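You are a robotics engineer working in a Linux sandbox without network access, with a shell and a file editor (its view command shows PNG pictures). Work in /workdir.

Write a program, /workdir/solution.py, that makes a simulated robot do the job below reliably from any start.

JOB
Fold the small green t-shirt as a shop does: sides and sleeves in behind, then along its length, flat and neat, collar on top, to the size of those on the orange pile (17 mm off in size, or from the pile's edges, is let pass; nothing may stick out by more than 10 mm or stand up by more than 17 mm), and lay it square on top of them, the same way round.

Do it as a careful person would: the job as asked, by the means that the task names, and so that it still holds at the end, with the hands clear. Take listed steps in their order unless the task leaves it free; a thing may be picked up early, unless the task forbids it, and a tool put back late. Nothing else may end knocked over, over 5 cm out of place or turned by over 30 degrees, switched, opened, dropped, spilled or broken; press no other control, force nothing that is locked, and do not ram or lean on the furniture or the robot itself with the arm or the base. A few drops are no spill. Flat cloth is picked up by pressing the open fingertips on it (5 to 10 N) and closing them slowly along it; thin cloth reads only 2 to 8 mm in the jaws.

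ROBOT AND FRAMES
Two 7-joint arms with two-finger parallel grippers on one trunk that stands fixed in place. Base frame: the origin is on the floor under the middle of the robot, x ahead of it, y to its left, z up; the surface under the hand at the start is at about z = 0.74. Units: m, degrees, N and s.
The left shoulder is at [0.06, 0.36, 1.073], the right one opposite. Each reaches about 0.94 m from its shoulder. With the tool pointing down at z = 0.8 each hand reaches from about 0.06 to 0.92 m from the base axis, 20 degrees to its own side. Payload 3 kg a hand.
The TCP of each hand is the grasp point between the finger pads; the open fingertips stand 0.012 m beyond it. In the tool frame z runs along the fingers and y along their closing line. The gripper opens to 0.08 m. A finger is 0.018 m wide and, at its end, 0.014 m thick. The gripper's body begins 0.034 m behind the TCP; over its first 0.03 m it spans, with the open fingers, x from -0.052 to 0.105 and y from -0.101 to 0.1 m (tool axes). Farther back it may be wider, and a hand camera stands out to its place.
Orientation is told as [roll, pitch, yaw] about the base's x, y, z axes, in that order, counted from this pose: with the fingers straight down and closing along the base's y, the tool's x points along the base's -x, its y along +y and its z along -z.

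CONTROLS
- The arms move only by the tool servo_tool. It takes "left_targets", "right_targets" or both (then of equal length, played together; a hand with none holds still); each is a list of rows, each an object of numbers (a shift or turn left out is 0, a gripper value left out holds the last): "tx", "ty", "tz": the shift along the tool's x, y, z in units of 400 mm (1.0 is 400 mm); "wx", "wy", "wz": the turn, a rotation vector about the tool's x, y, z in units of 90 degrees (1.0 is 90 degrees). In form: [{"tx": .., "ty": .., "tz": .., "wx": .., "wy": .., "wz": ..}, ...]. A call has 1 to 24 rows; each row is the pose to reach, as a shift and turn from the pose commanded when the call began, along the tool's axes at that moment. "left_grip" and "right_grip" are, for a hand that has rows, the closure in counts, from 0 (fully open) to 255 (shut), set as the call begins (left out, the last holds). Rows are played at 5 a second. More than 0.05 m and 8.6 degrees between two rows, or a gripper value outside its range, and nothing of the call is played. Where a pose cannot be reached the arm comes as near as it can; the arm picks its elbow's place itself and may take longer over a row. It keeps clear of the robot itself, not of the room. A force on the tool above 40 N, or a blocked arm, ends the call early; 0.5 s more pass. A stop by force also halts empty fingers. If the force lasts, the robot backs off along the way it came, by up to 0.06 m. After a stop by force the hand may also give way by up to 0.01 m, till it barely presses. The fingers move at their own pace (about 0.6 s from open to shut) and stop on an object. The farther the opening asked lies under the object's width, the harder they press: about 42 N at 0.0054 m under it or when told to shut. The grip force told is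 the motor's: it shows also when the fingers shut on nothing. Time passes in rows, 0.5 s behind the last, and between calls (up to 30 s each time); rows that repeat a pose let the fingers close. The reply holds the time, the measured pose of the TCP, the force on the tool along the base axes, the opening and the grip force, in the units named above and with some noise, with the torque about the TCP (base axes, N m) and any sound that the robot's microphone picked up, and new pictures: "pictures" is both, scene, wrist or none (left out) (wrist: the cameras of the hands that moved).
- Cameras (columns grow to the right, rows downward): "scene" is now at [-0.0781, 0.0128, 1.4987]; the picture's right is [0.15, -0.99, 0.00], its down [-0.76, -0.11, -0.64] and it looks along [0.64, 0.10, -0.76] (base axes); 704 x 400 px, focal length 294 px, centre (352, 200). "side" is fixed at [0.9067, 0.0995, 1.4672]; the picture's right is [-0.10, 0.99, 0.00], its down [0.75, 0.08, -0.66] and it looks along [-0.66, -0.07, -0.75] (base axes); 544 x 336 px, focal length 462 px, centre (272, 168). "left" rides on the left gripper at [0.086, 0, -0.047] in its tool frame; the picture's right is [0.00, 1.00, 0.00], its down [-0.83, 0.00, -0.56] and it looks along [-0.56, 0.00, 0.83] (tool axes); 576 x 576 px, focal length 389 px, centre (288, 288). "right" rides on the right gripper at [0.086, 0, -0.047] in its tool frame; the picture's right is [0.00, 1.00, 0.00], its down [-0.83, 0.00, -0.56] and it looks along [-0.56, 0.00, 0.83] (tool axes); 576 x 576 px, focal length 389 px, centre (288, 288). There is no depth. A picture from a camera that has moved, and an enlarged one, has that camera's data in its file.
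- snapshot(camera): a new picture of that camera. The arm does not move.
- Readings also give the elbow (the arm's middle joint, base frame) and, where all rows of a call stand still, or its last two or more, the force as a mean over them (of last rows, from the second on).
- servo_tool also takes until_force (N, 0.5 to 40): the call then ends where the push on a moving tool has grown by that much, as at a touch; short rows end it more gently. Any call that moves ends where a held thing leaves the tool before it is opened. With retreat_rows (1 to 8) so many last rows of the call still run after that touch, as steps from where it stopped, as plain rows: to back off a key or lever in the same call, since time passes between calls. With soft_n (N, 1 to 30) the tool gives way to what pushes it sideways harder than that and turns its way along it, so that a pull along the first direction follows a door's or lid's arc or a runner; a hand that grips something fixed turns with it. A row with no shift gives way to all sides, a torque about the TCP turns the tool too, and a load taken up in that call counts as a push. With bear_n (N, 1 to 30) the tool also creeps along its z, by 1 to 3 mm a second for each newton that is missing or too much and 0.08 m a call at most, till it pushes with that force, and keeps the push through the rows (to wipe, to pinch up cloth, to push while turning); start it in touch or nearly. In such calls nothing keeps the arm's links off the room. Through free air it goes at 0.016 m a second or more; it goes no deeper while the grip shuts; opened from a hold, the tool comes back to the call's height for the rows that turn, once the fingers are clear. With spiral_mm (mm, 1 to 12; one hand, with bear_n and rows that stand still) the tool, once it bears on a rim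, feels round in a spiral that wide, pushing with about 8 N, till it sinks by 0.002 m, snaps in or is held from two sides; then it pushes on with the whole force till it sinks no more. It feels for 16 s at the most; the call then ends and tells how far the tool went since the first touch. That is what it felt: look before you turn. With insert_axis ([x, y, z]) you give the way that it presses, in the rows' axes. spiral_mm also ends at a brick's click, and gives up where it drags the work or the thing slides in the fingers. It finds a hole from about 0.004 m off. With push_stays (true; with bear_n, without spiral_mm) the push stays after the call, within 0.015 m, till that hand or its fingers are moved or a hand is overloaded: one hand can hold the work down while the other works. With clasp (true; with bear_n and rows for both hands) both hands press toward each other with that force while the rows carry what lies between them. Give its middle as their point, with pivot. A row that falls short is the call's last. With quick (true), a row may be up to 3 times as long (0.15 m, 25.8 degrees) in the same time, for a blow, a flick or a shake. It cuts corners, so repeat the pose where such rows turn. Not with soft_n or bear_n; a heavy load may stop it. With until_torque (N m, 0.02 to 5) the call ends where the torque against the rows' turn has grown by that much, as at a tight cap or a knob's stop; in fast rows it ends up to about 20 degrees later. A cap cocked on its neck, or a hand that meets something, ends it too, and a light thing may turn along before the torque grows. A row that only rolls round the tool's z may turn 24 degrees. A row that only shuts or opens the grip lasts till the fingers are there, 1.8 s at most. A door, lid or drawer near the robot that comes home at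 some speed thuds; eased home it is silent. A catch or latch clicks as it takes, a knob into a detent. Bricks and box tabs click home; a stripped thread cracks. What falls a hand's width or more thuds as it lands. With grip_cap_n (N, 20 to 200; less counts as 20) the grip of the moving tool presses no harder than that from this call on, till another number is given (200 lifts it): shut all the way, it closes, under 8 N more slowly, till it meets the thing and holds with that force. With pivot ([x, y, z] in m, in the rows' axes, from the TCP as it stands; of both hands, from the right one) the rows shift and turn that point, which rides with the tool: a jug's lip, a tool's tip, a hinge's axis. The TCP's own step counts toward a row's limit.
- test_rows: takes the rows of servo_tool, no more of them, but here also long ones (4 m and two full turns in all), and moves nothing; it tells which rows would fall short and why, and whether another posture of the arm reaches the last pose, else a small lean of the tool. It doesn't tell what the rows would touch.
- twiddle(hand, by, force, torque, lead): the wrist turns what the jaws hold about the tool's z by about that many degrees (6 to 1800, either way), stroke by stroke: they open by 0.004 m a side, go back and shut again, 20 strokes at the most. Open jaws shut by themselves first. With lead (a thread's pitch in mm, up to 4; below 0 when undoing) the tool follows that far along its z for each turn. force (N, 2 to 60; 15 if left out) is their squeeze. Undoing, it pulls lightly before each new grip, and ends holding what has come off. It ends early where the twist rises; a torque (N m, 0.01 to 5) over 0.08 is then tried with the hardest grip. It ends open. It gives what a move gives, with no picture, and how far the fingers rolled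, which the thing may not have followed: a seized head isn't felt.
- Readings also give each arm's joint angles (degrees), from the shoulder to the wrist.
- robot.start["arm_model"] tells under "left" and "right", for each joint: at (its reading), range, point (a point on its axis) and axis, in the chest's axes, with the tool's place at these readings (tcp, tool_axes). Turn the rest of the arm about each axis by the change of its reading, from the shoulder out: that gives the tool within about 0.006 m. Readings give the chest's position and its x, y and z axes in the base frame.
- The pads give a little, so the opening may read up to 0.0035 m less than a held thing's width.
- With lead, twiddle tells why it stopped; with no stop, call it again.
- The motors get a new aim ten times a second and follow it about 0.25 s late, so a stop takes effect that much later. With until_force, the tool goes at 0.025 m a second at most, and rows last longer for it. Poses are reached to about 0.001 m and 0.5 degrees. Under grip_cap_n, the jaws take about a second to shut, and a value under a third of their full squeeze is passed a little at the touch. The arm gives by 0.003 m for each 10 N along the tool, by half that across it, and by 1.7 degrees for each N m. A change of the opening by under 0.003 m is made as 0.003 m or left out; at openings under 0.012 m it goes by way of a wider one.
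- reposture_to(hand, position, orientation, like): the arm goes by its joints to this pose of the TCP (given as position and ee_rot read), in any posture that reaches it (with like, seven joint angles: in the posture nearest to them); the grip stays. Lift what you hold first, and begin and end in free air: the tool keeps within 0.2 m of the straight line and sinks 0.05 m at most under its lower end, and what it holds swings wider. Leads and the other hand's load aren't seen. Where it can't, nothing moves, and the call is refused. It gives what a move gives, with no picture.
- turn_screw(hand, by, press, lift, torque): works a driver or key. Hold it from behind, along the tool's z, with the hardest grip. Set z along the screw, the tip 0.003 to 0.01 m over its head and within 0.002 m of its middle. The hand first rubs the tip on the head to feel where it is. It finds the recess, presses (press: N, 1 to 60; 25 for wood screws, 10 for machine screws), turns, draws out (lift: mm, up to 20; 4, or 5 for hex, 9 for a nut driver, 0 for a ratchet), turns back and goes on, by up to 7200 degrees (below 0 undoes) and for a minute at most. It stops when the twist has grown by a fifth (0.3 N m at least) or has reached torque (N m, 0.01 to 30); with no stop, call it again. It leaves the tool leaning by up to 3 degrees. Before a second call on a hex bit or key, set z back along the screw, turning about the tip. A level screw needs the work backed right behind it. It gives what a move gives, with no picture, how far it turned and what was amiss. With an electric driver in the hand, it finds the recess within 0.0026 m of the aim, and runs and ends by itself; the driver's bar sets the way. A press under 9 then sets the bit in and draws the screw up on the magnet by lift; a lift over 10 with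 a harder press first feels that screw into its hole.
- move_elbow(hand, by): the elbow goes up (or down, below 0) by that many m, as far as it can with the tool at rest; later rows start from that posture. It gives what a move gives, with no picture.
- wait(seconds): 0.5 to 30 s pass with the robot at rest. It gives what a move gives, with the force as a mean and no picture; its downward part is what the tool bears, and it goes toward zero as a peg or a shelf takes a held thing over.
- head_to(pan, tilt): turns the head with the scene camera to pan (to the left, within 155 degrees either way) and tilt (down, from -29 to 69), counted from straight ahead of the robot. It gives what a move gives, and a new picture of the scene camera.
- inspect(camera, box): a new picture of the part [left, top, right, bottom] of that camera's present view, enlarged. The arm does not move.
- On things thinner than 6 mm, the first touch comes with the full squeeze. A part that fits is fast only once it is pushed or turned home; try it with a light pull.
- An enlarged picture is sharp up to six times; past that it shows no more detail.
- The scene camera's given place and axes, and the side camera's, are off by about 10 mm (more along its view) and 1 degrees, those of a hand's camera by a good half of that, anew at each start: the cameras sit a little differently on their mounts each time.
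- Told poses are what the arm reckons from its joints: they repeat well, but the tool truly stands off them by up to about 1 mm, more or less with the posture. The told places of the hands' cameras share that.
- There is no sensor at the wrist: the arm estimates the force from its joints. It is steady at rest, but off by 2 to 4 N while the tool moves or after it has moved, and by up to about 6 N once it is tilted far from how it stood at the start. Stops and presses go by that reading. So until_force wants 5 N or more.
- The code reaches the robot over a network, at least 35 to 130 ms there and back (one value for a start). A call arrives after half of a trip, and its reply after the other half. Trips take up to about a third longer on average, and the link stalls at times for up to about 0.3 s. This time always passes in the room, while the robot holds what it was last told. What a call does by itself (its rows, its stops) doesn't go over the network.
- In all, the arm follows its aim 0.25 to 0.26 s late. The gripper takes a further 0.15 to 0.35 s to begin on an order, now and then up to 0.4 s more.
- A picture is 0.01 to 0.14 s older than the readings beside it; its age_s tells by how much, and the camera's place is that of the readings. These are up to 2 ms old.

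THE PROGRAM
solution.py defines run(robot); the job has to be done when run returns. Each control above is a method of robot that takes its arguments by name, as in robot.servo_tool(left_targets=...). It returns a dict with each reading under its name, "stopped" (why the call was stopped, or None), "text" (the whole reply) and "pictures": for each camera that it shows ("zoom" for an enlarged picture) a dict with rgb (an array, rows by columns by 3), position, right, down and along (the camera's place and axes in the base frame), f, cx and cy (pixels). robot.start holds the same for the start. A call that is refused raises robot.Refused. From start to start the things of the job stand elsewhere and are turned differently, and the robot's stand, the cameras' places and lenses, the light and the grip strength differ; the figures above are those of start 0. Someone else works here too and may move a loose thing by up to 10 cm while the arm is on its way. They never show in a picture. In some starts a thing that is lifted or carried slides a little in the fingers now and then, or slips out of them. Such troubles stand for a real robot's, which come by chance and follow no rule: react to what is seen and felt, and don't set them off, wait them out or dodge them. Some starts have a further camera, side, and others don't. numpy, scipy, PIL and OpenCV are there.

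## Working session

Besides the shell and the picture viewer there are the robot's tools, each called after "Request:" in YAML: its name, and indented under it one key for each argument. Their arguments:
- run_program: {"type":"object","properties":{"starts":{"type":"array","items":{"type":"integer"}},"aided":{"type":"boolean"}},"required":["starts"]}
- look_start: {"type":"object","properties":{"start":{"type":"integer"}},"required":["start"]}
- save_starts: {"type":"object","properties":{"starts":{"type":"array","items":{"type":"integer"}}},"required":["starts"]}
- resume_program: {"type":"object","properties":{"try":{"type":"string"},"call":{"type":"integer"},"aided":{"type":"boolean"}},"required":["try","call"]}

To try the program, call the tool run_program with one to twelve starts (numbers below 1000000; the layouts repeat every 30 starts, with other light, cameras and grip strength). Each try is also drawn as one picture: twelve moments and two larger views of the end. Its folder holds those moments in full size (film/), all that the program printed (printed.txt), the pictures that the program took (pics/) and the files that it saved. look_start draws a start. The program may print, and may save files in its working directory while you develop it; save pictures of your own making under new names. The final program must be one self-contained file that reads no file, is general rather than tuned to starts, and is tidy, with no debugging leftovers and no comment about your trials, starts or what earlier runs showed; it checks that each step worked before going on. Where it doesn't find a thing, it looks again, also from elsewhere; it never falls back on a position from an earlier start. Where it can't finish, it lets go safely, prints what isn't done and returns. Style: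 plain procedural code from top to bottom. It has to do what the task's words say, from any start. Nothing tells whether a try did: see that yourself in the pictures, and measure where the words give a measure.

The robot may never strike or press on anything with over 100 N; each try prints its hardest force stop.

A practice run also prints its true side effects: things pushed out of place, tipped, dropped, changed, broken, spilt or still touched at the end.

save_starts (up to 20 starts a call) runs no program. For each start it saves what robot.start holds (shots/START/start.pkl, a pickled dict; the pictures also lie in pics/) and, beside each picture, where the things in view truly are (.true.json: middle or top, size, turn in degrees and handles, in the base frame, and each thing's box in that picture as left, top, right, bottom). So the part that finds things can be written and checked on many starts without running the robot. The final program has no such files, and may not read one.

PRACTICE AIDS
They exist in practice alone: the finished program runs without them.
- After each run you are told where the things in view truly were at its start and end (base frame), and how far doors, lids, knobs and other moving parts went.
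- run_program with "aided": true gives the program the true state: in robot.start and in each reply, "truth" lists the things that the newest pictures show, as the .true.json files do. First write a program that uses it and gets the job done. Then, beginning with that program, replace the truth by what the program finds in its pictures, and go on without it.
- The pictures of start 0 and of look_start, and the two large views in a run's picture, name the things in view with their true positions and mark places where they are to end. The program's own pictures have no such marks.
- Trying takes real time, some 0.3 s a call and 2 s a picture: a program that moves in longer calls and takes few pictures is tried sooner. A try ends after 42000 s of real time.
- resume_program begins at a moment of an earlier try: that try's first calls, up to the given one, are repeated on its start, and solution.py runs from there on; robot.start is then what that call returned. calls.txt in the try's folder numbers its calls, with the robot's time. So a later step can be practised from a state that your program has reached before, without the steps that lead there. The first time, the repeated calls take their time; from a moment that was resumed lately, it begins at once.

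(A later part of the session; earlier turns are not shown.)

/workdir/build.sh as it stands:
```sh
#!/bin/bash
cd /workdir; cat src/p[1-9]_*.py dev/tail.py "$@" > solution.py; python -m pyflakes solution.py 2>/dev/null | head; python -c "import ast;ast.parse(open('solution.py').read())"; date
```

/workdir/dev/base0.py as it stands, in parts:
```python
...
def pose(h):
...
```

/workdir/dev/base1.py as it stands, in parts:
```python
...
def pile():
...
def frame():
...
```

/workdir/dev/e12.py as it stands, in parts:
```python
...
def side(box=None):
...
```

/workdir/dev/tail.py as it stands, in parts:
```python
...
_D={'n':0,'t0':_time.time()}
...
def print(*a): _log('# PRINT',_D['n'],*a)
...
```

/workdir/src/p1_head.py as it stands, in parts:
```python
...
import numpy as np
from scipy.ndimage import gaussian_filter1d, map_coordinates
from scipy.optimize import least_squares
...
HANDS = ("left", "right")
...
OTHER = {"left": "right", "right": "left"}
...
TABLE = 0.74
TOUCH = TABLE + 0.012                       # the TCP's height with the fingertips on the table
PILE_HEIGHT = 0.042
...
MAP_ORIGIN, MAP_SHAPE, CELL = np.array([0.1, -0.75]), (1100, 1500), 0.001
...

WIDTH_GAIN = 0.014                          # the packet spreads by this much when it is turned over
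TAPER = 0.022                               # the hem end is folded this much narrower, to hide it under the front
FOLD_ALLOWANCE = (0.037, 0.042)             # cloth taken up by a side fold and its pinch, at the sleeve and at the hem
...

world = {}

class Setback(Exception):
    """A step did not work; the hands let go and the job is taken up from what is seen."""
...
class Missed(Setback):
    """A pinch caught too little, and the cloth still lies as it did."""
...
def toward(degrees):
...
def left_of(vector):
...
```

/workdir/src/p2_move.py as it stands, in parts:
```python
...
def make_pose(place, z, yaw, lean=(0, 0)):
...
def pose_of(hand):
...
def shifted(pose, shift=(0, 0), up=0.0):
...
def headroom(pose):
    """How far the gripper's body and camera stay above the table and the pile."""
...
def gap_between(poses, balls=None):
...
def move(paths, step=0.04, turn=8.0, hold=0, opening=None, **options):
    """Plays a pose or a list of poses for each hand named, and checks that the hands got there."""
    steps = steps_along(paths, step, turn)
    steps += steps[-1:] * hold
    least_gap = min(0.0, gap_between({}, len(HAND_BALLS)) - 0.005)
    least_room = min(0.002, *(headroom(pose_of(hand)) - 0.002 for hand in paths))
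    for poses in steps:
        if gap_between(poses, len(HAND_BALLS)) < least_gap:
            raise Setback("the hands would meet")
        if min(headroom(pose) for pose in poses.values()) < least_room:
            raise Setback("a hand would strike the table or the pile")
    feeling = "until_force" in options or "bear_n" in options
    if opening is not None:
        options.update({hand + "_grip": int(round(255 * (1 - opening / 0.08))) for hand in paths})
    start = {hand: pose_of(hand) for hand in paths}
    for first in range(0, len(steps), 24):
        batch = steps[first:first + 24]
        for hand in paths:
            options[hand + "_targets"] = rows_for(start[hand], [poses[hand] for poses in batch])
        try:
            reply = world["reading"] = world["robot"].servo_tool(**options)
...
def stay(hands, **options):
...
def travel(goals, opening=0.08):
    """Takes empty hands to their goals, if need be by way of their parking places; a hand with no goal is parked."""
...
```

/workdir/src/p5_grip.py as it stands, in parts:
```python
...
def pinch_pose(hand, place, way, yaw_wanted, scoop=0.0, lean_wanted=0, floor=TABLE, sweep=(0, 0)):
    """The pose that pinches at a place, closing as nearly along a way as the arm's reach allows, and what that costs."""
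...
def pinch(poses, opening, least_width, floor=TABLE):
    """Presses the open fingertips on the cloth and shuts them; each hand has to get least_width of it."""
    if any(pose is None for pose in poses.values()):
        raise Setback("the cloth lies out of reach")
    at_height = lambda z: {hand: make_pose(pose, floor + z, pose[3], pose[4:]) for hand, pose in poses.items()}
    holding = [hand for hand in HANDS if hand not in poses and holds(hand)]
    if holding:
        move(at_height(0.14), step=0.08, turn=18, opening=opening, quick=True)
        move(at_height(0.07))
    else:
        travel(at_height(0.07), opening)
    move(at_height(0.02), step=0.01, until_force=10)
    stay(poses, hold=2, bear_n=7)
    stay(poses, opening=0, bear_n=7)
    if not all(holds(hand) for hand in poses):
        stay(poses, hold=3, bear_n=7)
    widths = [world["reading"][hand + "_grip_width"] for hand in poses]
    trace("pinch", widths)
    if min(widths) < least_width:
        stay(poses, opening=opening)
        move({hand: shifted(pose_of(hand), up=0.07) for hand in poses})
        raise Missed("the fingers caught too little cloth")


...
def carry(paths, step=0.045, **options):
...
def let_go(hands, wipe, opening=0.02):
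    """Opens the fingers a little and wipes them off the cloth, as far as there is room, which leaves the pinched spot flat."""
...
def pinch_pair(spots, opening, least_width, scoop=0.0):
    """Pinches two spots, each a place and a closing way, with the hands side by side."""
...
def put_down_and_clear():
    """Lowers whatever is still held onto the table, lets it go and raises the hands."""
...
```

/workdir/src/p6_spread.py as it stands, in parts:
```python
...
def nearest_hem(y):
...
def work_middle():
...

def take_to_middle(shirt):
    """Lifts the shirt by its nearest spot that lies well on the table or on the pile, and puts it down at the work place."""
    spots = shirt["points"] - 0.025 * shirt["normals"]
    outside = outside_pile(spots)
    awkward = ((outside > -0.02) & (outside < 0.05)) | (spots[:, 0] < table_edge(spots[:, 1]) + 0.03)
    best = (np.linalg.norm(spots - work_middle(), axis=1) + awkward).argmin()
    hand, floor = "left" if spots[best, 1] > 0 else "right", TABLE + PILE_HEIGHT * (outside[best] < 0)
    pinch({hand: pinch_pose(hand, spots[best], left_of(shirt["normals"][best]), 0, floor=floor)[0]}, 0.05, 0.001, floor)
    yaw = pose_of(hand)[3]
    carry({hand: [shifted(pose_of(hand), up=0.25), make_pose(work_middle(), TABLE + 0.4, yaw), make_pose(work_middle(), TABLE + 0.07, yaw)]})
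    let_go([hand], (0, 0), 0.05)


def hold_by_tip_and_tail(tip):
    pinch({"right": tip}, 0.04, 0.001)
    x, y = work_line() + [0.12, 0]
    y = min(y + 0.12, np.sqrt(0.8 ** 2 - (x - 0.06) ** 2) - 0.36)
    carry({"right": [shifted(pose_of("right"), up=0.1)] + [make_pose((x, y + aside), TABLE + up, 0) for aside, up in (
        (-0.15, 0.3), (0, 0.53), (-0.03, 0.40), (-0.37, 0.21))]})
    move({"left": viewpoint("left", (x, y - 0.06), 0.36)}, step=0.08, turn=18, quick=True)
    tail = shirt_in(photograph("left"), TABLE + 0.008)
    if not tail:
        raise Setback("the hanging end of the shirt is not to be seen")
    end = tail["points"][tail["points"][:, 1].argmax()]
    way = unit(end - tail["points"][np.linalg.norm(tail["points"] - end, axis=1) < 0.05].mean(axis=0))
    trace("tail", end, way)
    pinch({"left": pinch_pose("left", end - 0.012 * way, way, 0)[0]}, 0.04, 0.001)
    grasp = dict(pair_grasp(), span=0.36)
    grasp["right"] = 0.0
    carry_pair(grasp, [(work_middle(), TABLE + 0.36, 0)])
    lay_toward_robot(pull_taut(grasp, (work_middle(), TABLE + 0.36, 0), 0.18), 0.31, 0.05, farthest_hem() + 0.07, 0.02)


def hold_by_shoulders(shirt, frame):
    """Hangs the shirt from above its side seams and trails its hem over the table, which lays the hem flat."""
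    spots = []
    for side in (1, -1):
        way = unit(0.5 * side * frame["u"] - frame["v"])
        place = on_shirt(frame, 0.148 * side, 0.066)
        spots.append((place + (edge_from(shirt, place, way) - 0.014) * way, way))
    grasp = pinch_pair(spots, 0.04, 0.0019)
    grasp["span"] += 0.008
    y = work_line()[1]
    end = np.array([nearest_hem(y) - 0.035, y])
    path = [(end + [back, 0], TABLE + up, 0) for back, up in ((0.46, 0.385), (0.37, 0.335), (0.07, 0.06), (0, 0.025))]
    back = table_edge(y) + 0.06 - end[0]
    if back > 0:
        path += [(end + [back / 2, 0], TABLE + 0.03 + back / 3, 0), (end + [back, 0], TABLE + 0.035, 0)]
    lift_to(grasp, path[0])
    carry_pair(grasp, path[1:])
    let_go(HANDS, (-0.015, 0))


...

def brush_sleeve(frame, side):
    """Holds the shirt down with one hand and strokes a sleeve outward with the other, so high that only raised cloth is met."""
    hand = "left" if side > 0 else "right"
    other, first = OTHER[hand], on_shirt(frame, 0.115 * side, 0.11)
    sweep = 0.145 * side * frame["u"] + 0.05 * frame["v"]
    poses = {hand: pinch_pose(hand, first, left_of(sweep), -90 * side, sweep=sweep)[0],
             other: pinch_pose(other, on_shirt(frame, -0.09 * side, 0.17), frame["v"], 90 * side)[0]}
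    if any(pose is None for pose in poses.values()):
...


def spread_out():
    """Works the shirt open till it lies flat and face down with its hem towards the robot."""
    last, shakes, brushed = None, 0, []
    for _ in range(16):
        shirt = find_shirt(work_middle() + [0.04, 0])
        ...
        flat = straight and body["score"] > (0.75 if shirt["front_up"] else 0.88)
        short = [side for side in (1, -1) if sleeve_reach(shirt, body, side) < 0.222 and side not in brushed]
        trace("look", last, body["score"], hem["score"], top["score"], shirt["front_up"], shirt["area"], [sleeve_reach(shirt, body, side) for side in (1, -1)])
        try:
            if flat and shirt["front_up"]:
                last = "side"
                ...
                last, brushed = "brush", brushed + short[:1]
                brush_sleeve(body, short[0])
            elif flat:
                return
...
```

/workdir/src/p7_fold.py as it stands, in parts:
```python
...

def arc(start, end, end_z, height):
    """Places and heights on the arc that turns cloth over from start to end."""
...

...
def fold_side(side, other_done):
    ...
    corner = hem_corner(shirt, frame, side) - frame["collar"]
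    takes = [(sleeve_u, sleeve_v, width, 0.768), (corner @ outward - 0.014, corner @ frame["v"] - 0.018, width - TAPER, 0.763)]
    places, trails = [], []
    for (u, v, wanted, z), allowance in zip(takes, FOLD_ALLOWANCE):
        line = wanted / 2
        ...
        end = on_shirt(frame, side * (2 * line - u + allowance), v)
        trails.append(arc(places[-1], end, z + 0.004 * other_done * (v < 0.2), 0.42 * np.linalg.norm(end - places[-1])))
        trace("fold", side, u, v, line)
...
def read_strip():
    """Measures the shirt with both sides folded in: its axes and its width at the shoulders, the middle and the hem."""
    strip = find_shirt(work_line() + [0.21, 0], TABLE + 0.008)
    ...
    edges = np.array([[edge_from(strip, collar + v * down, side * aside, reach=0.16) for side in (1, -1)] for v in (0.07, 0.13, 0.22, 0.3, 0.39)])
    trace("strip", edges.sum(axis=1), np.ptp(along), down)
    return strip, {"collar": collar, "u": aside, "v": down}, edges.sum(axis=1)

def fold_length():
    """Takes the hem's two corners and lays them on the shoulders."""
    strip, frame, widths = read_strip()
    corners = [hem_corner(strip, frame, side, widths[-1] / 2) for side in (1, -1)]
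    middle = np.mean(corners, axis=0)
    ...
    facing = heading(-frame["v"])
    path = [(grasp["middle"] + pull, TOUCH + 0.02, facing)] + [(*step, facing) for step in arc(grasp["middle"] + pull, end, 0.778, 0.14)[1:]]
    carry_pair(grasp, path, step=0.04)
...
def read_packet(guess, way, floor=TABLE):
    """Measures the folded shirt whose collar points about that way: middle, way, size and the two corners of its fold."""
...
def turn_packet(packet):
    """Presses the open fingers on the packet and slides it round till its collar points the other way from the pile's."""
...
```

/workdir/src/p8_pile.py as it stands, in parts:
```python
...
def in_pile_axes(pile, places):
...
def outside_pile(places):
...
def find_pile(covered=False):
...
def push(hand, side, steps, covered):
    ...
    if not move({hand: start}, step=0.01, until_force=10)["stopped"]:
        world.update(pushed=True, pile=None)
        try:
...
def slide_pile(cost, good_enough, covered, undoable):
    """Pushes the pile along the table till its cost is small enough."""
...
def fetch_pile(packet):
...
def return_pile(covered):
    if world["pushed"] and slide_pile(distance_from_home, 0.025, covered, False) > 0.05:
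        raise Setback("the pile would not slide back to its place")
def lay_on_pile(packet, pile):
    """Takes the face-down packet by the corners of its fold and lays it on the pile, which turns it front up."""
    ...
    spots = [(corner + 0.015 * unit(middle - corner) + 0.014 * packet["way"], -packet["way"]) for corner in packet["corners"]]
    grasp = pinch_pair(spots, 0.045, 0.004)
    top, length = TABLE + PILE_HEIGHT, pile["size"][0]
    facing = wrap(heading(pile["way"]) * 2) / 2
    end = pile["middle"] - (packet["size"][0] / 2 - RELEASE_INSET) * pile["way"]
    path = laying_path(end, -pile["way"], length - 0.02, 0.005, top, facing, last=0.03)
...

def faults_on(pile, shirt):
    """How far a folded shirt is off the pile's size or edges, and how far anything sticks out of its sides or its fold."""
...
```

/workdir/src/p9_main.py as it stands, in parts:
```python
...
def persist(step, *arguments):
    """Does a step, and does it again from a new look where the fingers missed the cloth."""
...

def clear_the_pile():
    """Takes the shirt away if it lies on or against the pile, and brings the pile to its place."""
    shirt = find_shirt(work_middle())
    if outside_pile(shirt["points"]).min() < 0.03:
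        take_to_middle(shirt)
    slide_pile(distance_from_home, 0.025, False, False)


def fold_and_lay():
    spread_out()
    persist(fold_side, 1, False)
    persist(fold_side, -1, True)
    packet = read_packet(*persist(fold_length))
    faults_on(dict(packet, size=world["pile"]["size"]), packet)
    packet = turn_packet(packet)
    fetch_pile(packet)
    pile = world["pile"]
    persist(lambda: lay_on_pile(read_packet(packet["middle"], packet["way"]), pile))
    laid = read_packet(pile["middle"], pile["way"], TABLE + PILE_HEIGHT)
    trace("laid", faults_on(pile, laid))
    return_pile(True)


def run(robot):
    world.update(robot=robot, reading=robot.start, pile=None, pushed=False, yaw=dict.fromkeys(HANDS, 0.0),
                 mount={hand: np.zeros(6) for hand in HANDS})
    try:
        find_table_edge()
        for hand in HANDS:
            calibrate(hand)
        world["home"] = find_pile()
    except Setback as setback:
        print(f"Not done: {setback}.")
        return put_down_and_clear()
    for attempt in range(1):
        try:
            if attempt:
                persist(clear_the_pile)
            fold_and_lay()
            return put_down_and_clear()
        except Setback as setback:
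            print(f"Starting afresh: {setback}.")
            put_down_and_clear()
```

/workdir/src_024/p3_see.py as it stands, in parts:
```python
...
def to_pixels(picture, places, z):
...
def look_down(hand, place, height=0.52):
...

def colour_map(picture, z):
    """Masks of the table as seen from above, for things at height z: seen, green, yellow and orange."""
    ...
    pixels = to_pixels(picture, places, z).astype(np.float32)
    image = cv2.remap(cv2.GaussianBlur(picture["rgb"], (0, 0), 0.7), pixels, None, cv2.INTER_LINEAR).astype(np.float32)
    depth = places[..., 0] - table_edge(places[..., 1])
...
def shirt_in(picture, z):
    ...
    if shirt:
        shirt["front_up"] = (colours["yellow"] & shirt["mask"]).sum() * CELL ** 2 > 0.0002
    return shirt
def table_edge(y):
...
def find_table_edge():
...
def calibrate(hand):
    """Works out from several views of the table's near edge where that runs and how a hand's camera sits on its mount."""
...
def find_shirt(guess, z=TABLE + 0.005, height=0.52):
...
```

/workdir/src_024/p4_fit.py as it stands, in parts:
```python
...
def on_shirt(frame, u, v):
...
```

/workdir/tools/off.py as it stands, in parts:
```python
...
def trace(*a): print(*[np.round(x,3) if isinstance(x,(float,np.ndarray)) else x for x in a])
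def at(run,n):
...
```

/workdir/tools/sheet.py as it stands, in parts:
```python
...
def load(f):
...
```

```bash
cd /workdir && python - <<'EOF'
def sub(f,a,b,n=1):
    s=open('src/'+f).read(); assert s.count(a)>=1,(f,a); open('src/'+f,'w').write(s.replace(a,b))
def between(f,a,b,new):
    s=open('src/'+f).read(); i=s.index(a); j=s.index(b,i) if b else len(s); open('src/'+f,'w').write(s[:i]+new+s[j:])
sub('p1_head.py','import gaussian_filter1d, map_coordinates','import gaussian_filter1d, grey_closing, map_coordinates, median_filter')
between('p1_head.py','WIDTH_GAIN =','world = {}','''WIDTH_GAIN = 0.014                          # the packet grows this much wider when it is turned over
LENGTH_GAIN = 0.01                          # and this much longer
TAPER = 0.034                               # the hem end is folded this much narrower, to hide it under the front
SLEEVE_ALLOWANCE = (0.037, 0.051)           # cloth taken up by a fold and its pinch: at the first and second sleeve,
HEM_ALLOWANCE = 0.042                       # at a corner of the hem
LENGTH_ALLOWANCE = 0.026                    # and in the fold across the length
RELEASE_INSET = 0.037                       # how far inside the laid shirt's fold the fingers open

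FAULTS = ("is off the pile's size or edges", "sticks out", "stands up")
LIMITS = np.array([0.017, 0.010, 0.017])    # what the job lets pass
AIMS = np.array([0.013, 0.006, 0.010])      # what the first attempt is held to
ATTEMPTS = 7

''')
# spreading
sub('p6_spread.py','end = np.array([nearest_hem(y) - 0.035, y])','end = np.array([max(nearest_hem(y) - 0.035, table_edge(y) - 0.06), y])')
between('p6_spread.py','def take_to_middle','def hold_by_tip','''def take_to_middle(shirt):
    """Lifts the shirt by its nearest spot that lies well on the table or on the pile, and puts it down at the work place."""
    depth = cv2.distanceTransform(shirt["mask"].astype(np.uint8), cv2.DIST_L2, 5) * CELL
    spots = MAP_ORIGIN + np.argwhere(depth > min(0.03, 0.8 * depth.max())) * CELL
    outside = outside_pile(spots)
    awkward = ((outside > -0.04) & (outside < 0.05)) | (spots[:, 0] < table_edge(spots[:, 1]) + 0.03)
    best = (np.linalg.norm(spots - work_middle(), axis=1) + awkward).argmin()
    hand, floor = "left" if spots[best, 1] > 0 else "right", TABLE + PILE_HEIGHT * (outside[best] < 0)
    pinch({hand: pinch_pose(hand, spots[best], toward(90), 0, floor=floor)[0]}, 0.04, 0.001, floor)
    yaw = pose_of(hand)[3]
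    carry({hand: [shifted(pose_of(hand), up=0.35), make_pose(work_middle() + [0, 0.05], TABLE + 0.45, yaw),
                  make_pose(work_middle() + [0, 0.05], TABLE + 0.07, yaw)]})
    let_go([hand], (0, 0), 0.05)


''')
between('p6_spread.py','def brush_sleeve','def spread_out','''def brush_sleeve(frame, side, clearance):
    """Holds the shirt down with one hand and strokes a sleeve outward with the other, so high that only raised cloth is met."""
    hand = "left" if side > 0 else "right"
    other, way = OTHER[hand], side * frame["u"] + frame["v"] / 3
    holder = pinch_pose(other, on_shirt(frame, -0.09 * side, 0.17), frame["v"], 90 * side)[0]
    for length in (0.14, 0.12, 0.1):
        stroke = pinch_pose(hand, on_shirt(frame, 0.255 * side, 0.157) - length * way, left_of(way), -90 * side, sweep=length * way)[0]
        if stroke is not None:
            break
    if holder is None or stroke is None:
        raise Missed("a sleeve lies out of reach")
    travel({hand: shifted(stroke, up=0.06), other: shifted(holder, up=0.06)}, 0.03)
    move({other: shifted(holder, up=0.004)}, step=0.01, until_force=10)
    stay([other], hold=2, bear_n=7, push_stays=True)
    stroke[2] = TOUCH + clearance + 0.0001 * np.linalg.norm(stroke[4:])
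    move({hand: [stroke, shifted(stroke, length * way)]}, step=0.015)
    move({name: shifted(pose_of(name), up=0.06) for name in HANDS}, step=0.03)


''')
sub('p6_spread.py','< 0.222 and side not in brushed]','< 0.23 and brushed.count(side) < 2]')
sub('p6_spread.py','''            if flat and shirt["front_up"]:''','''            if outside_pile(shirt["points"]).min() < -0.01:
                last = "pile"
                take_to_middle(shirt)
                find_pile()
            elif flat and shirt["front_up"]:''')
sub('p6_spread.py','brush_sleeve(body, short[0])','brush_sleeve(body, short[0], 0.007 if brushed.count(short[0]) == 1 else 0.0045)')
sub('p6_spread.py','range(16)','range(20)')
# folding
sub('p7_fold.py','''    takes = [(sleeve_u, sleeve_v, width, 0.768), (corner @ outward - 0.014, corner @ frame["v"] - 0.018, width - TAPER, 0.763)]''',
'''    takes = [(sleeve_u, sleeve_v, width, SLEEVE_ALLOWANCE[other_done], TOUCH + 0.016 + 0.004 * other_done),
             (corner @ outward - 0.014, corner @ frame["v"] - 0.018, width - TAPER, HEM_ALLOWANCE, TOUCH + 0.011)]''')
sub('p7_fold.py','for (u, v, wanted, z), allowance in zip(takes, FOLD_ALLOWANCE):','for u, v, wanted, allowance, z in takes:')
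sub('p7_fold.py','z + 0.004 * other_done * (v < 0.2), 0.42','z, 0.42')
sub('p7_fold.py','''    trace("strip", edges.sum(axis=1), np.ptp(along), down)
    return strip, {"collar": collar, "u": aside, "v": down}, edges.sum(axis=1)''','''    widths = edges.sum(axis=1)
    trace("strip", widths, np.ptp(along), down)
    insist(abs(widths[:3].max() + WIDTH_GAIN - world["pile"]["size"][1]) - 0.003, "is off the pile's width with its sides folded in")
    return strip, {"collar": collar, "u": aside, "v": down}, widths[-1]''')
sub('p7_fold.py','its axes and its width at the shoulders, the middle and the hem."""','its outline, its axes and its width at the hem."""')
sub('p7_fold.py','strip, frame, widths = read_strip()','strip, frame, hem_width = read_strip()')
sub('p7_fold.py','widths[-1] / 2','hem_width / 2')
sub('p7_fold.py','def arc(start','''def insist(amount, fault, kind=0):
    """Gives up this attempt if a fault, of a kind as in FAULTS, is greater than is allowed now."""
    if amount > world["allowed"][kind]:
        raise Setback(f"the shirt {fault} by {1000 * amount:.0f} mm")


def arc(start''')
sub('p7_fold.py','end, 0.778, 0.14)','end, TOUCH + 0.026, 0.14)')
sub('p3_see.py','''        shirt["front_up"] =''','''        shirt["picture"], shirt["z"] = picture, z
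        shirt["front_up"] =''')
sub('p8_pile.py','(packet["size"][0] / 2 - RELEASE_INSET)','((packet["size"][0] + LENGTH_GAIN) / 2 - RELEASE_INSET)')
between('p8_pile.py','def faults_on',None,'''# ---------------------------------------------------------------- checking the laid shirt

def misfit(shirt, pile):
    """How far a folded shirt is off the pile's size or edges."""
    points = in_pile_axes(pile, shirt["points"])
    ends = np.array([-points.min(axis=0), points.max(axis=0)]) - pile["size"] / 2
    trace("ends", ends.T, ends.sum(axis=0))
    return max(np.abs(ends).max(), np.abs(ends.sum(axis=0)).max())


def sticking_out(shirt):
    """How far lower layers show at the sides: the front's edge draws a dark groove on them."""
    depths, picture = np.arange(0.001, 0.03, 0.0005), shirt["picture"]
    normals = gaussian_filter1d(shirt["normals"], 4, axis=0, mode="wrap")
    pixels = to_pixels(picture, shirt["points"][:, None] - depths[:, None] * normals[:, None], shirt["z"])
    grey = map_coordinates(np.log(picture["rgb"].sum(axis=2) + 10.0), [pixels[..., 1], pixels[..., 0]], order=1)
    grey = gaussian_filter1d(gaussian_filter1d(grey, 1.5, axis=0, mode="wrap"), 1.5, axis=1)
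    groove = grey_closing(grey, (1, 15), mode="nearest") - grey
    at_side = np.abs(normals @ left_of(shirt["way"])) > 0.85
    return median_filter(depths[groove.argmax(axis=1)] * (groove.max(axis=1) > 0.125) * at_side, 5, mode="wrap").max()


def standing_up(shirt):
    """How far the highest spot rises over the rest of the top, from matching the weave in two pictures taken side by side."""
    pictures = [look_down("right", shirt["middle"] + [0, aside], PILE_HEIGHT + 0.32) for aside in (0.05, -0.05)]
    along, across = np.meshgrid(np.arange(-0.08, 0.09, CELL), np.arange(-0.07, 0.07, CELL))
    places = shirt["middle"] + along[..., None] * shirt["way"] + across[..., None] * left_of(shirt["way"])
    greys = [np.log(picture["rgb"].sum(axis=2, dtype=np.float32) + 20) for picture in pictures]
    weaves = [blur(grey, 0.8) - blur(grey, 5) for grey in greys]
    heights, likeness = TABLE + PILE_HEIGHT + np.arange(0.005, 0.07, 0.0005), []
    for z in heights:
        one, two = (cv2.remap(weave, to_pixels(picture, places, z).astype(np.float32), None, cv2.INTER_LINEAR)
                    for weave, picture in zip(weaves, pictures))
        likeness.append(blur(one * two, 7) / np.sqrt(blur(one * one, 7) * blur(two * two, 7) + 1e-12))
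    best = np.max(likeness, axis=0)
    top = heights[np.argmax(likeness, axis=0)][best >= min(0.5, np.percentile(best, 70))]
    trace("top", np.percentile(top, 98.5) - TABLE - PILE_HEIGHT, np.median(top) - TABLE - PILE_HEIGHT, (best > 0.5).mean())
    return np.percentile(top, 98.5) - np.median(top)


def faults_on(pile):
    """Looks at the shirt on the pile and gives the size of each of the FAULTS."""
    shirt = read_packet(pile["middle"], pile["way"], TABLE + PILE_HEIGHT)
    if not shirt["front_up"]:
        raise Setback("the shirt does not lie front up")
    faults = [misfit(shirt, pile), sticking_out(shirt), standing_up(shirt)]
    trace("laid", faults)
    return faults


''')
sub('p3_see.py','def colour_map','''def blur(image, width):
    return cv2.GaussianBlur(image, (0, 0), width)


def colour_map''')
sub('p3_see.py','cv2.GaussianBlur(picture["rgb"], (0, 0), 0.7)','blur(picture["rgb"], 0.7)')
between('p9_main.py','def clear_the_pile',None,'''def fold_and_lay():
    """One attempt, from however the shirt lies; gives the faults that it has on the pile."""
    spread_out()
    persist(fold_side, 1, False)
    persist(fold_side, -1, True)
    packet = read_packet(*persist(fold_length))
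    insist(np.abs(packet["size"] + [LENGTH_GAIN, WIDTH_GAIN / 2] - world["pile"]["size"]).max(), "is folded off the pile's size")
    packet = turn_packet(packet)
    fetch_pile(packet)
    persist(lambda: lay_on_pile(read_packet(packet["middle"], packet["way"]), world["pile"]))
    faults = faults_on(world["pile"])
    for kind, amount in enumerate(faults):
        insist(amount, FAULTS[kind], kind)
    return faults


def run(robot):
    world.update(robot=robot, reading=robot.start, pile=None, pushed=False, yaw=dict.fromkeys(HANDS, 0.0),
                 mount={hand: np.zeros(6) for hand in HANDS})
    try:
        find_table_edge()
        for hand in HANDS:
            calibrate(hand)
        world["home"] = find_pile()
    except Setback as setback:
        print(f"Not done: {setback}.")
        return put_down_and_clear()

    faults = None
    for allowed in [*np.linspace(AIMS, LIMITS, ATTEMPTS - 1), np.full(3, np.inf)]:
        world["allowed"] = allowed
        try:
            faults = fold_and_lay()
            break
        except Setback as setback:
            print(f"This attempt is given up: {setback}.")
            put_down_and_clear()

    if faults is None:
        print("Not done: the shirt is not folded and on the pile.")
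    else:
        for fault, amount, limit in zip(FAULTS, faults, LIMITS):
            if amount > limit:
                print(f"Not done well: the shirt {fault} by {1000 * amount:.0f} mm.")
    try:
        return_pile(covered=faults is not None)
    except Setback as setback:
        print(f"Not done: {setback}.")
    put_down_and_clear()
''')
EOF
cat > dev/x6.py <<'EOF'
ATTEMPTS_DEV=3
_fo,_fl=faults_on,fold_and_lay
def faults_on(pile):
    f=_fo(pile)
    if not _D.get('patted'):
        _D['patted']=1; way=pile['way']; side=left_of(way)
        for k,(a,b) in enumerate(((0.045,-0.045),(0.045,0),(0.045,0.045))):
            q=pinch_pose('right',pile['middle']+a*way+b*side,way,0,floor=TABLE+PILE_HEIGHT)[0]
            if q is None: continue
            if k==0: travel({'right':shifted(q,up=0.07)},0.03)
            else: move({'right':shifted(q,up=0.055)})
            move({'right':shifted(q,up=0.012)},step=0.01,until_force=10); stay(['right'],hold=4,bear_n=14)
            move({'right':shifted(q,up=0.055)})
        trace('patted'); f=_fo(pile)
    return f
def fold_and_lay():
    _D['att']=_D.get('att',0)+1; trace('attempt',_D['att'])
    if _D['att']>=ATTEMPTS_DEV: world['allowed']=np.full(3,np.inf)
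    if _D['att']>ATTEMPTS_DEV: raise Setback('dev limit')
    return _fl()
EOF
./build.sh dev/x6.py; cat > /tmp/t2.py <<'EOF'
exec(open('/workdir/tools/off.py').read())
import time
for run in ('024_start121','024_start136','024_start146'):
    d='/workdir/runs/'+run; log=open(d+'/log.txt').read(); ns=[int(f[-7:-4]) for f in sorted(glob.glob(d+'/r[0-9]*.pkl')) if 'stereo_view' in pickle.load(open(f,'rb'))['who']]
    n=int(re.findall(r'^# (\d+) packet',log,re.M)[-1]); seq=iter([n]+ns[2:4])
    at(run,n); look_down=lambda *a:at(run,next(seq)); t=time.time()
    world['allowed']=AIMS
    print(faults_on(world['pile']),time.time()-t)
    sh=shirt_in(at(run,n),0.745); print('outside',outside_pile(sh['points']).min())
    pinch=lambda p,*a:print(p,a) or 1/0
    try: take_to_middle(sh)
    except ZeroDivisionError: print(in_pile_axes(world['pile'],np.array([[0,0]]))*0)
EOF
python /tmp/t2.py
```

```text
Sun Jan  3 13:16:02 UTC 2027
packet [ 0.632 -0.24 ] 12.793 [0.233 0.187] [array([ 0.50322324, -0.17268702]), array([ 0.53370509, -0.3380682 ])]
ends [[-0.002  0.013]
 [-0.002  0.007]] [0.011 0.005]
top 0.035 0.027 0.983
laid [np.float64(0.013042287778168418), np.float64(0.013000000000000001), np.float64(0.007999999999999896)]
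[np.float64(0.013042287778168418), np.float64(0.013000000000000001), np.float64(0.007999999999999896)] 0.658799409866333
outside -0.014285836612794298
{'right': array([ 0.637, -0.188,  0.798,  0.   ,  0.   ,  0.   ])} (0.04, 0.001, np.float64(0.782))
[[-0.  0.]]
packet [ 0.515 -0.359] 0.275 [0.239 0.191] [array([ 0.39535829, -0.26852234]), array([ 0.39748639, -0.43663235])]
ends [[-0.002  0.019]
 [ 0.013 -0.004]] [0.016 0.009]
top 0.031 0.024 0.664
laid [np.float64(0.018626679343614533), np.float64(0.007), np.float64(0.006000000000000005)]
[np.float64(0.018626679343614533), np.float64(0.007), np.float64(0.006000000000000005)] 0.48319339752197266
outside -0.000566559946754655
{'right': array([ 0.557, -0.298,  0.798,  0.   ,  0.   ,  0.   ])} (0.04, 0.001, np.float64(0.782))
[[-0.  0.]]
packet [ 0.717 -0.094] 0.254 [0.223 0.181] [array([ 0.6097607 , -0.00994878]), array([ 0.60633436, -0.17758089])]
ends [[-0.003  0.004]
 [-0.002 -0.001]] [ 0.    -0.004]
top 0.042 0.031 0.984
laid [np.float64(0.0039018075881193243), np.float64(0.001), np.float64(0.010499999999999954)]
[np.float64(0.0039018075881193243), np.float64(0.001), np.float64(0.010499999999999954)] 0.5201246738433838
outside -0.005837449408328491
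{'right': array([ 0.642, -0.044,  0.798,  0.   ,  0.   ,  0.   ])} (0.04, 0.001, np.float64(0.782))
[[-0.  0.]]
```

```bash
cd /workdir && cat > tools/ed.py <<'EOF'
def sub(f,a,b):
    s=open('/workdir/src/'+f).read(); assert s.count(a)>=1,(f,a); open('/workdir/src/'+f,'w').write(s.replace(a,b))
def between(f,a,b,new):
    s=open('/workdir/src/'+f).read(); i=s.index(a); j=s.index(b,i) if b else len(s); open('/workdir/src/'+f,'w').write(s[:i]+new+s[j:])
EOF
python - <<'EOF'
exec(open('/workdir/tools/ed.py').read())
sub('p6_spread.py','''            if outside_pile(shirt["points"]).min() < -0.01:
                last = "pile"
                take_to_middle(shirt)
                find_pile()
            elif flat and shirt["front_up"]:''','''            if flat and shirt["front_up"]:''')
sub('p6_spread.py','"left" if spots[best, 1] > 0 else','"left" if spots[best, 1] > -0.12 else')
sub('p6_spread.py','''    carry({hand: [shifted(pose_of(hand), up=0.35), make_pose(work_middle() + [0, 0.05], TABLE + 0.45, yaw),
                  make_pose(work_middle() + [0, 0.05], TABLE + 0.07, yaw)]})''','''    carry({hand: [shifted(pose_of(hand), up=0.33)] + [make_pose(work_middle(), TABLE + up, yaw) for up in (0.4, 0.07)]})''')
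sub('p9_main.py','def fold_and_lay():','''def clear_the_pile():
    """Takes the shirt away if it lies on the pile, and brings the pile to its place."""
    for _ in range(3):
        shirt = find_shirt(work_middle())
        if outside_pile(MAP_ORIGIN + np.argwhere(shirt["mask"]) * CELL).min() > 0:
            return return_pile(covered=False)
        take_to_middle(shirt)
    raise Setback("the shirt would not come off the pile")


def fold_and_lay():''')
between('p9_main.py','    faults = None\n',None,'''    faults = None
    for attempt, allowed in enumerate([*np.linspace(AIMS, LIMITS, ATTEMPTS - 1), np.full(3, np.inf)]):
        world["allowed"] = allowed
        try:
            if attempt:
                persist(clear_the_pile)
            faults = fold_and_lay()
            break
        except Setback as setback:
            print(f"This attempt is given up: {setback}.")
            put_down_and_clear()

    try:
        if faults is None:
            print("Not done: the shirt is not folded and on the pile.")
            clear_the_pile()
        else:
            for fault, amount, limit in zip(FAULTS, faults, LIMITS):
                if amount > limit:
                    print(f"Not done well: the shirt {fault} by {1000 * amount:.0f} mm.")
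            return_pile(covered=True)
    except Setback as setback:
        print(f"Not done: {setback}.")
    put_down_and_clear()
''')
sub('p8_pile.py','''    if world["pushed"] and slide_pile(distance_from_home, 0.025, covered, False) > 0.05:''','''    if slide_pile(distance_from_home, 0.025, covered, False) > 0.05:''')
EOF
sed -n '/^def slide_pile/,/^def lay_on/p' src/p8_pile.py; ./build.sh dev/x6.py
```

```text
def slide_pile(cost, good_enough, covered, undoable):
    """Pushes the pile along the table till its cost is small enough."""
    for pushes in range(7):
        expected = world["pile"]
        pile = find_pile(covered)
        if not world["pushed"] and np.linalg.norm(pile["middle"] - expected["middle"]) > 0.025:
            world["home"] = pile
        plan = cost(pile) > good_enough and pushes < 6 and plan_push(pile, cost, undoable)
        if not plan:
            return cost(pile)
        trace("push", *plan[:2], plan[2][-1]["middle"], heading(plan[2][-1]["way"]), cost(plan[2][-1]))
        push(*plan, covered)


def fetching_cost(pile, packet):
    """How far the pile lies out of the left hand's reach, or too close to the packet."""
    corners = pile_corners(pile)
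    far_left = np.linalg.norm(corners[0 if pile["way"][0] > 0 else 2] - SHOULDER["left"][:2])
    return max(0, far_left - 0.84) + 2 * max(0, corners[:, 1].max() + 0.07 - packet["points"][:, 1].min())


def distance_from_home(pile):
    home = world["home"]
    return np.linalg.norm(pile["middle"] - home["middle"]) + 0.0015 * abs(wrap(heading(pile["way"]) - heading(home["way"])))


def fetch_pile(packet):
    if slide_pile(lambda pile: fetching_cost(pile, packet), 0.025, False, True) > 0.05:
        raise Setback("the pile would not slide into both hands' reach")


def return_pile(covered):
    if slide_pile(distance_from_home, 0.025, covered, False) > 0.05:
        raise Setback("the pile would not slide back to its place")


def lay_on_pile(packet, pile):
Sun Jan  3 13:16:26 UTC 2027
```

```bash
cd /workdir && sed -i 's/world\["pushed"\]/world["touched"]/g; s/pushed=True/touched=True/; s/pushed=False/touched=False/' src/*.py && python - <<'EOF'
exec(open('/workdir/tools/ed.py').read())
sub('p8_pile.py','''    grasp = pinch_pair(spots, 0.045, 0.004)
''','''    grasp = pinch_pair(spots, 0.045, 0.004)
    world["touched"] = True
''')
sub('p2_move.py','''    feeling = "until_force" in options or "bear_n" in options
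''','')
sub('p2_move.py','''    least_gap = min(0.0, gap_between({}, len''','''    feeling = "until_force" in options or "bear_n" in options
    least_gap = min(0.0, gap_between({}, len''')
sub('p2_move.py','        if min(headroom(pose) for pose in poses.values()) < least_room:','        if not feeling and min(headroom(pose) for pose in poses.values()) < least_room:')
sub('p5_grip.py','''    at_height = lambda z: {hand: make_pose(pose, floor + z, pose[3], pose[4:]) for hand, pose in poses.items()}''','''    at_height = lambda z: {hand: make_pose(pose, z, pose[3], pose[4:]) for hand, pose in poses.items()}''')
sub('p5_grip.py','at_height(0.14)','at_height(floor + 0.14)')
sub('p5_grip.py','at_height(0.07)','at_height(floor + 0.07)')
sub('p5_grip.py','at_height(0.02)','at_height(TABLE + 0.02)')
sub('p3_see.py','''        shirt["front_up"] =''','''        around = cv2.dilate(shirt["mask"].astype(np.uint8), np.ones((81, 81), np.uint8)) > 0
        shirt["orange_beside"] = (colours["orange"] & around).sum() * CELL ** 2
        shirt["front_up"] =''')
sub('p8_pile.py','''    if not shirt["front_up"]:
        raise Setback("the shirt does not lie front up")''','''    trace("beside", shirt["orange_beside"])
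    if not shirt["front_up"] or shirt["orange_beside"] > 0.005:
        raise Setback("the shirt does not cover the pile front up")''')
EOF
cat > /tmp/t2.py <<'EOF'
exec(open('/workdir/tools/off.py').read())
for d in sorted(glob.glob('/workdir/runs/02[34]_*')):
    log=open(d+'/log.txt').read()
    if ' laid ' not in log: continue
    n=int(re.findall(r'^# (\d+) packet',log,re.M)[-1]); print(d[-3:],round(shirt_in(at(d.split('/')[-1],n),0.794)['orange_beside'],4),end='; ')
EOF
python /tmp/t2.py; ./build.sh dev/x6.py; grep -n 'floor + 0.07\|floor + 0.14' src/p5*
```

```text
106 0.0027; t90 0.0; t91 0.0003; t93 0.0009; t94 0.0; 120 0.0; 121 0.0001; 123 0.0; 124 0.0; 126 0.0; 127 0.0; 131 0.0001; 136 0.0; 139 0.0; 143 0.0006; 146 0.0001; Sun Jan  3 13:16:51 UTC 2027
25:        move(at_height(floor + 0.14), step=0.08, turn=18, opening=opening, quick=True)
26:        move(at_height(floor + 0.07))
28:        travel(at_height(floor + 0.07), opening)
```

```bash
cd /workdir && sed -i 's/shirt\["orange_beside"\] > 0.005/shirt["orange_beside"] > 0.003/' src/p8_pile.py && ./build.sh dev/x6.py && cp -r src src_025
```

```text
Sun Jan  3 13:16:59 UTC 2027
```

Request:
run_program:
  starts: [164,161,152,155,158,159,160,162,165,168,170,171]
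  aided: true

```text
start 164: the program ran to its end; ended at 1748 s after 889 calls; force stops 0; side effects: none; picture: runs/025_start164/film.png
truly, at the start (base frame, m): small green t-shirt middle [0.703, 0.077, 0.766], its own corners (two of the hem, then the upper outer ends) [[0.717, 0.064, 0.741], [0.709, 0.13, 0.741], [0.703, 0.172, 0.745], [0.734, -0.016, 0.741]], the middle of its top edge [0.749, 0.183, 0.741], 24% lying open; folded orange t-shirt middle [0.8, -0.365, 0.771], turned -104.0 degrees
truly, at the end (base frame, m): small green t-shirt middle [0.765, 0.053, 0.745], its own corners (two of the hem, then the upper outer ends) [[0.543, 0.213, 0.749], [0.534, -0.085, 0.748], [0.847, -0.13, 0.747], [0.856, 0.219, 0.741]], the middle of its top edge [0.95, 0.051, 0.746], 90% lying open

start 161: the program ran to its end; ended at 1267 s after 599 calls; force stops 0; side effects: none; picture: runs/025_start161/film.png
truly, at the start (base frame, m): small green t-shirt middle [0.633, 0.043, 0.766], its own corners (two of the hem, then the upper outer ends) [[0.65, 0.036, 0.741], [0.618, 0.094, 0.741], [0.597, 0.131, 0.745], [0.697, -0.033, 0.741]], the middle of its top edge [0.636, 0.158, 0.741], 24% lying open; folded orange t-shirt middle [0.622, -0.248, 0.771], turned -94.0 degrees; folded orange t-shirt middle [0.632, -0.248, 0.75], turned -96.0 degrees
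truly, at the end (base frame, m): small green t-shirt middle [0.605, -0.246, 0.796], its own corners (two of the hem, then the upper outer ends) [[0.711, -0.213, 0.792], [0.681, -0.3, 0.793], [0.644, -0.196, 0.797], [0.628, -0.241, 0.79]], the middle of its top edge [0.704, -0.249, 0.788], 25% lying open; folded orange t-shirt middle [0.62, -0.25, 0.771], turned -94.0 degrees

start 152: the program ran to its end; ended at 1255 s after 623 calls; force stops 1, the hardest at 40 N; side effects: none; picture: runs/025_start152/film.png
truly, at the start (base frame, m): small green t-shirt middle [0.533, -0.029, 0.766], its own corners (two of the hem, then the upper outer ends) [[0.549, -0.041, 0.741], [0.532, 0.024, 0.741], [0.521, 0.065, 0.745], [0.576, -0.118, 0.741]], the middle of its top edge [0.565, 0.081, 0.741], 24% lying open; folded orange t-shirt middle [0.602, -0.403, 0.771], turned -122.0 degrees; folded orange t-shirt middle [0.61, -0.4, 0.75], turned -125.0 degrees
truly, at the end (base frame, m): small green t-shirt middle [0.618, -0.41, 0.797], its own corners (two of the hem, then the upper outer ends) [[0.693, -0.402, 0.796], [0.658, -0.488, 0.793], [0.676, -0.4, 0.809], [0.627, -0.47, 0.805]], the middle of its top edge [0.716, -0.471, 0.783], 28% lying open; folded orange t-shirt middle [0.628, -0.419, 0.771], turned -121.0 degrees; folded orange t-shirt middle [0.639, -0.416, 0.75], turned -122.0 degrees

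start 155: the program ran to its end; ended at 739 s after 384 calls; force stops 1, the hardest at 40 N; side effects: none; picture: runs/025_start155/film.png
truly, at the start (base frame, m): small green t-shirt middle [0.644, 0.124, 0.766], its own corners (two of the hem, then the upper outer ends) [[0.662, 0.12, 0.741], [0.619, 0.171, 0.741], [0.592, 0.203, 0.745], [0.721, 0.062, 0.741]], the middle of its top edge [0.624, 0.237, 0.741], 24% lying open; folded orange t-shirt middle [0.596, -0.356, 0.771], turned -114.0 degrees; folded orange t-shirt middle [0.605, -0.351, 0.75], turned -116.0 degrees
truly, at the end (base frame, m): small green t-shirt middle [0.582, -0.356, 0.794], its own corners (two of the hem, then the upper outer ends) [[0.683, -0.366, 0.791], [0.643, -0.435, 0.784], [0.639, -0.322, 0.795], [0.577, -0.409, 0.796]], the middle of its top edge [0.689, -0.399, 0.783], 27% lying open; folded orange t-shirt middle [0.594, -0.362, 0.771], turned -112.0 degrees; folded orange t-shirt middle [0.604, -0.359, 0.75], turned -114.0 degrees

start 158: the program ran to its end; ended at 1508 s after 705 calls; force stops 1, the hardest at 44 N; side effects: none; picture: runs/025_start158/film.png
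truly, at the start (base frame, m): small green t-shirt middle [0.706, -0.066, 0.766], its own corners (two of the hem, then the upper outer ends) [[0.724, -0.072, 0.741], [0.687, -0.016, 0.741], [0.664, 0.019, 0.745], [0.776, -0.137, 0.741]], the middle of its top edge [0.7, 0.048, 0.741], 24% lying open; folded orange t-shirt middle [0.707, -0.413, 0.771], turned -107.0 degrees; folded orange t-shirt middle [0.717, -0.411, 0.75], turned -109.0 degrees
truly, at the end (base frame, m): small green t-shirt middle [0.658, 0.059, 0.744], its own corners (two of the hem, then the upper outer ends) [[0.446, -0.094, 0.742], [0.443, 0.18, 0.752], [0.763, 0.247, 0.741], [0.783, -0.107, 0.741]], the middle of its top edge [0.844, 0.077, 0.742], 89% lying open; folded orange t-shirt middle [0.727, -0.42, 0.771], turned -106.0 degrees

start 159: the program ran to its end; ended at 1926 s after 885 calls; force stops 0; side effects: none; picture: runs/025_start159/film.png
truly, at the start (base frame, m): small green t-shirt middle [0.701, -0.05, 0.766], its own corners (two of the hem, then the upper outer ends) [[0.72, -0.05, 0.741], [0.669, -0.007, 0.741], [0.637, 0.02, 0.745], [0.787, -0.098, 0.741]], the middle of its top edge [0.663, 0.059, 0.741], 24% lying open; folded orange t-shirt middle [0.653, -0.337, 0.771], turned -105.0 degrees; folded orange t-shirt middle [0.662, -0.337, 0.75], turned -108.0 degrees
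truly, at the end (base frame, m): small green t-shirt middle [0.645, 0.053, 0.744], its own corners (two of the hem, then the upper outer ends) [[0.44, -0.088, 0.746], [0.438, 0.207, 0.742], [0.758, 0.222, 0.747], [0.761, -0.103, 0.741]], the middle of its top edge [0.839, 0.054, 0.742], 90% lying open; folded orange t-shirt middle [0.663, -0.339, 0.771], turned -102.0 degrees; folded orange t-shirt middle [0.674, -0.342, 0.75], turned -103.0 degrees

start 160: the program ran to its end; ended at 1093 s after 531 calls; force stops 1, the hardest at 55 N; side effects: none; picture: runs/025_start160/film.png
truly, at the start (base frame, m): small green t-shirt middle [0.714, -0.056, 0.766], its own corners (two of the hem, then the upper outer ends) [[0.733, -0.06, 0.741], [0.692, -0.007, 0.741], [0.665, 0.026, 0.745], [0.789, -0.12, 0.741]], the middle of its top edge [0.699, 0.058, 0.741], 24% lying open; folded orange t-shirt middle [0.615, -0.415, 0.771], turned -101.0 degrees; folded orange t-shirt middle [0.625, -0.416, 0.75], turned -104.0 degrees
truly, at the end (base frame, m): small green t-shirt middle [0.6, -0.421, 0.793], its own corners (two of the hem, then the upper outer ends) [[0.662, -0.387, 0.783], [0.671, -0.5, 0.788], [0.667, -0.399, 0.795], [0.614, -0.471, 0.794]], the middle of its top edge [0.721, -0.443, 0.783], 30% lying open; folded orange t-shirt middle [0.613, -0.423, 0.771], turned -100.0 degrees; folded orange t-shirt middle [0.624, -0.426, 0.75], turned -102.0 degrees

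start 162: the program ran to its end; ended at 1248 s after 614 calls; force stops 0; side effects: none; picture: runs/025_start162/film.png
truly, at the start (base frame, m): small green t-shirt middle [0.511, 0.075, 0.766], its own corners (two of the hem, then the upper outer ends) [[0.525, 0.063, 0.741], [0.514, 0.129, 0.741], [0.507, 0.17, 0.745], [0.545, -0.017, 0.741]], the middle of its top edge [0.552, 0.183, 0.741], 24% lying open; folded orange t-shirt middle [0.583, -0.32, 0.771], turned -70.0 degrees; folded orange t-shirt middle [0.591, -0.311, 0.75], turned -73.0 degrees
truly, at the end (base frame, m): small green t-shirt middle [0.594, 0.087, 0.75], its own corners (two of the hem, then the upper outer ends) [[0.533, 0.106, 0.756], [0.444, 0.153, 0.762], [0.69, 0.042, 0.757], [0.672, 0.119, 0.764]], the middle of its top edge [0.785, 0.104, 0.742], 42% lying open; folded orange t-shirt middle [0.583, -0.32, 0.771], turned -70.0 degrees; folded orange t-shirt middle [0.591, -0.311, 0.75], turned -73.0 degrees

start 165: the program ran to its end; ended at 1271 s after 622 calls; force stops 0; side effects: none; picture: runs/025_start165/film.png
truly, at the start (base frame, m): small green t-shirt middle [0.657, 0.093, 0.766], its own corners (two of the hem, then the upper outer ends) [[0.676, 0.095, 0.741], [0.622, 0.133, 0.741], [0.587, 0.157, 0.745], [0.748, 0.053, 0.741]], the middle of its top edge [0.61, 0.198, 0.741], 24% lying open; folded orange t-shirt middle [0.549, -0.254, 0.771], turned -81.0 degrees; folded orange t-shirt middle [0.56, -0.242, 0.75], turned -84.0 degrees
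truly, at the end (base frame, m): small green t-shirt middle [0.541, -0.251, 0.796], its own corners (two of the hem, then the upper outer ends) [[0.615, -0.199, 0.79], [0.616, -0.285, 0.796], [0.577, -0.206, 0.8], [0.582, -0.289, 0.802]], the middle of its top edge [0.661, -0.236, 0.783], 29% lying open; folded orange t-shirt middle [0.549, -0.254, 0.771], turned -81.0 degrees; folded orange t-shirt middle [0.56, -0.242, 0.75], turned -84.0 degrees

start 168: the program ran to its end; ended at 1566 s after 719 calls; force stops 0; side effects: none; picture: runs/025_start168/film.png
truly, at the start (base frame, m): small green t-shirt middle [0.619, 0.004, 0.766], its own corners (two of the hem, then the upper outer ends) [[0.635, -0.007, 0.741], [0.616, 0.057, 0.741], [0.603, 0.098, 0.745], [0.665, -0.083, 0.741]], the middle of its top edge [0.647, 0.115, 0.741], 24% lying open; folded orange t-shirt middle [0.565, -0.301, 0.771], turned -118.0 degrees; folded orange t-shirt middle [0.574, -0.297, 0.75], turned -120.0 degrees
truly, at the end (base frame, m): small green t-shirt middle [0.597, 0.107, 0.744], its own corners (two of the hem, then the upper outer ends) [[0.405, -0.053, 0.745], [0.401, 0.251, 0.742], [0.7, 0.276, 0.741], [0.725, -0.054, 0.741]], the middle of its top edge [0.791, 0.116, 0.742], 89% lying open; folded orange t-shirt middle [0.566, -0.312, 0.771], turned -115.0 degrees; folded orange t-shirt middle [0.576, -0.308, 0.75], turned -117.0 degrees

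start 170: the program ran to its end; ended at 410 s after 210 calls; force stops 0; side effects: none; picture: runs/025_start170/film.png
truly, at the start (base frame, m): small green t-shirt middle [0.62, -0.098, 0.766], its own corners (two of the hem, then the upper outer ends) [[0.637, -0.107, 0.741], [0.611, -0.045, 0.741], [0.594, -0.006, 0.745], [0.676, -0.179, 0.741]], the middle of its top edge [0.635, 0.016, 0.741], 24% lying open; folded orange t-shirt middle [0.573, -0.389, 0.771], turned -112.0 degrees; folded orange t-shirt middle [0.582, -0.385, 0.75], turned -115.0 degrees
truly, at the end (base frame, m): small green t-shirt middle [0.558, -0.39, 0.793], its own corners (two of the hem, then the upper outer ends) [[0.664, -0.415, 0.796], [0.643, -0.473, 0.794], [0.599, -0.351, 0.796], [0.566, -0.442, 0.791]], the middle of its top edge [0.654, -0.428, 0.796], 27% lying open; folded orange t-shirt middle [0.574, -0.396, 0.771], turned -111.0 degrees; folded orange t-shirt middle [0.584, -0.394, 0.75], turned -113.0 degrees

start 171: the program ran to its end; ended at 1383 s after 664 calls; force stops 0; side effects: none; picture: runs/025_start171/film.png
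truly, at the start (base frame, m): small green t-shirt middle [0.545, -0.045, 0.766], its own corners (two of the hem, then the upper outer ends) [[0.56, -0.056, 0.741], [0.543, 0.008, 0.741], [0.531, 0.049, 0.745], [0.589, -0.134, 0.741]], the middle of its top edge [0.575, 0.066, 0.741], 24% lying open; folded orange t-shirt middle [0.653, -0.415, 0.771], turned -89.0 degrees; folded orange t-shirt middle [0.663, -0.411, 0.75], turned -91.0 degrees
truly, at the end (base frame, m): small green t-shirt middle [0.641, -0.421, 0.796], its own corners (two of the hem, then the upper outer ends) [[0.724, -0.395, 0.789], [0.709, -0.465, 0.787], [0.686, -0.36, 0.809], [0.648, -0.463, 0.805]], the middle of its top edge [0.758, -0.436, 0.783], 28% lying open; folded orange t-shirt middle [0.652, -0.42, 0.771], turned -91.0 degrees; folded orange t-shirt middle [0.663, -0.417, 0.75], turned -92.0 degrees
```

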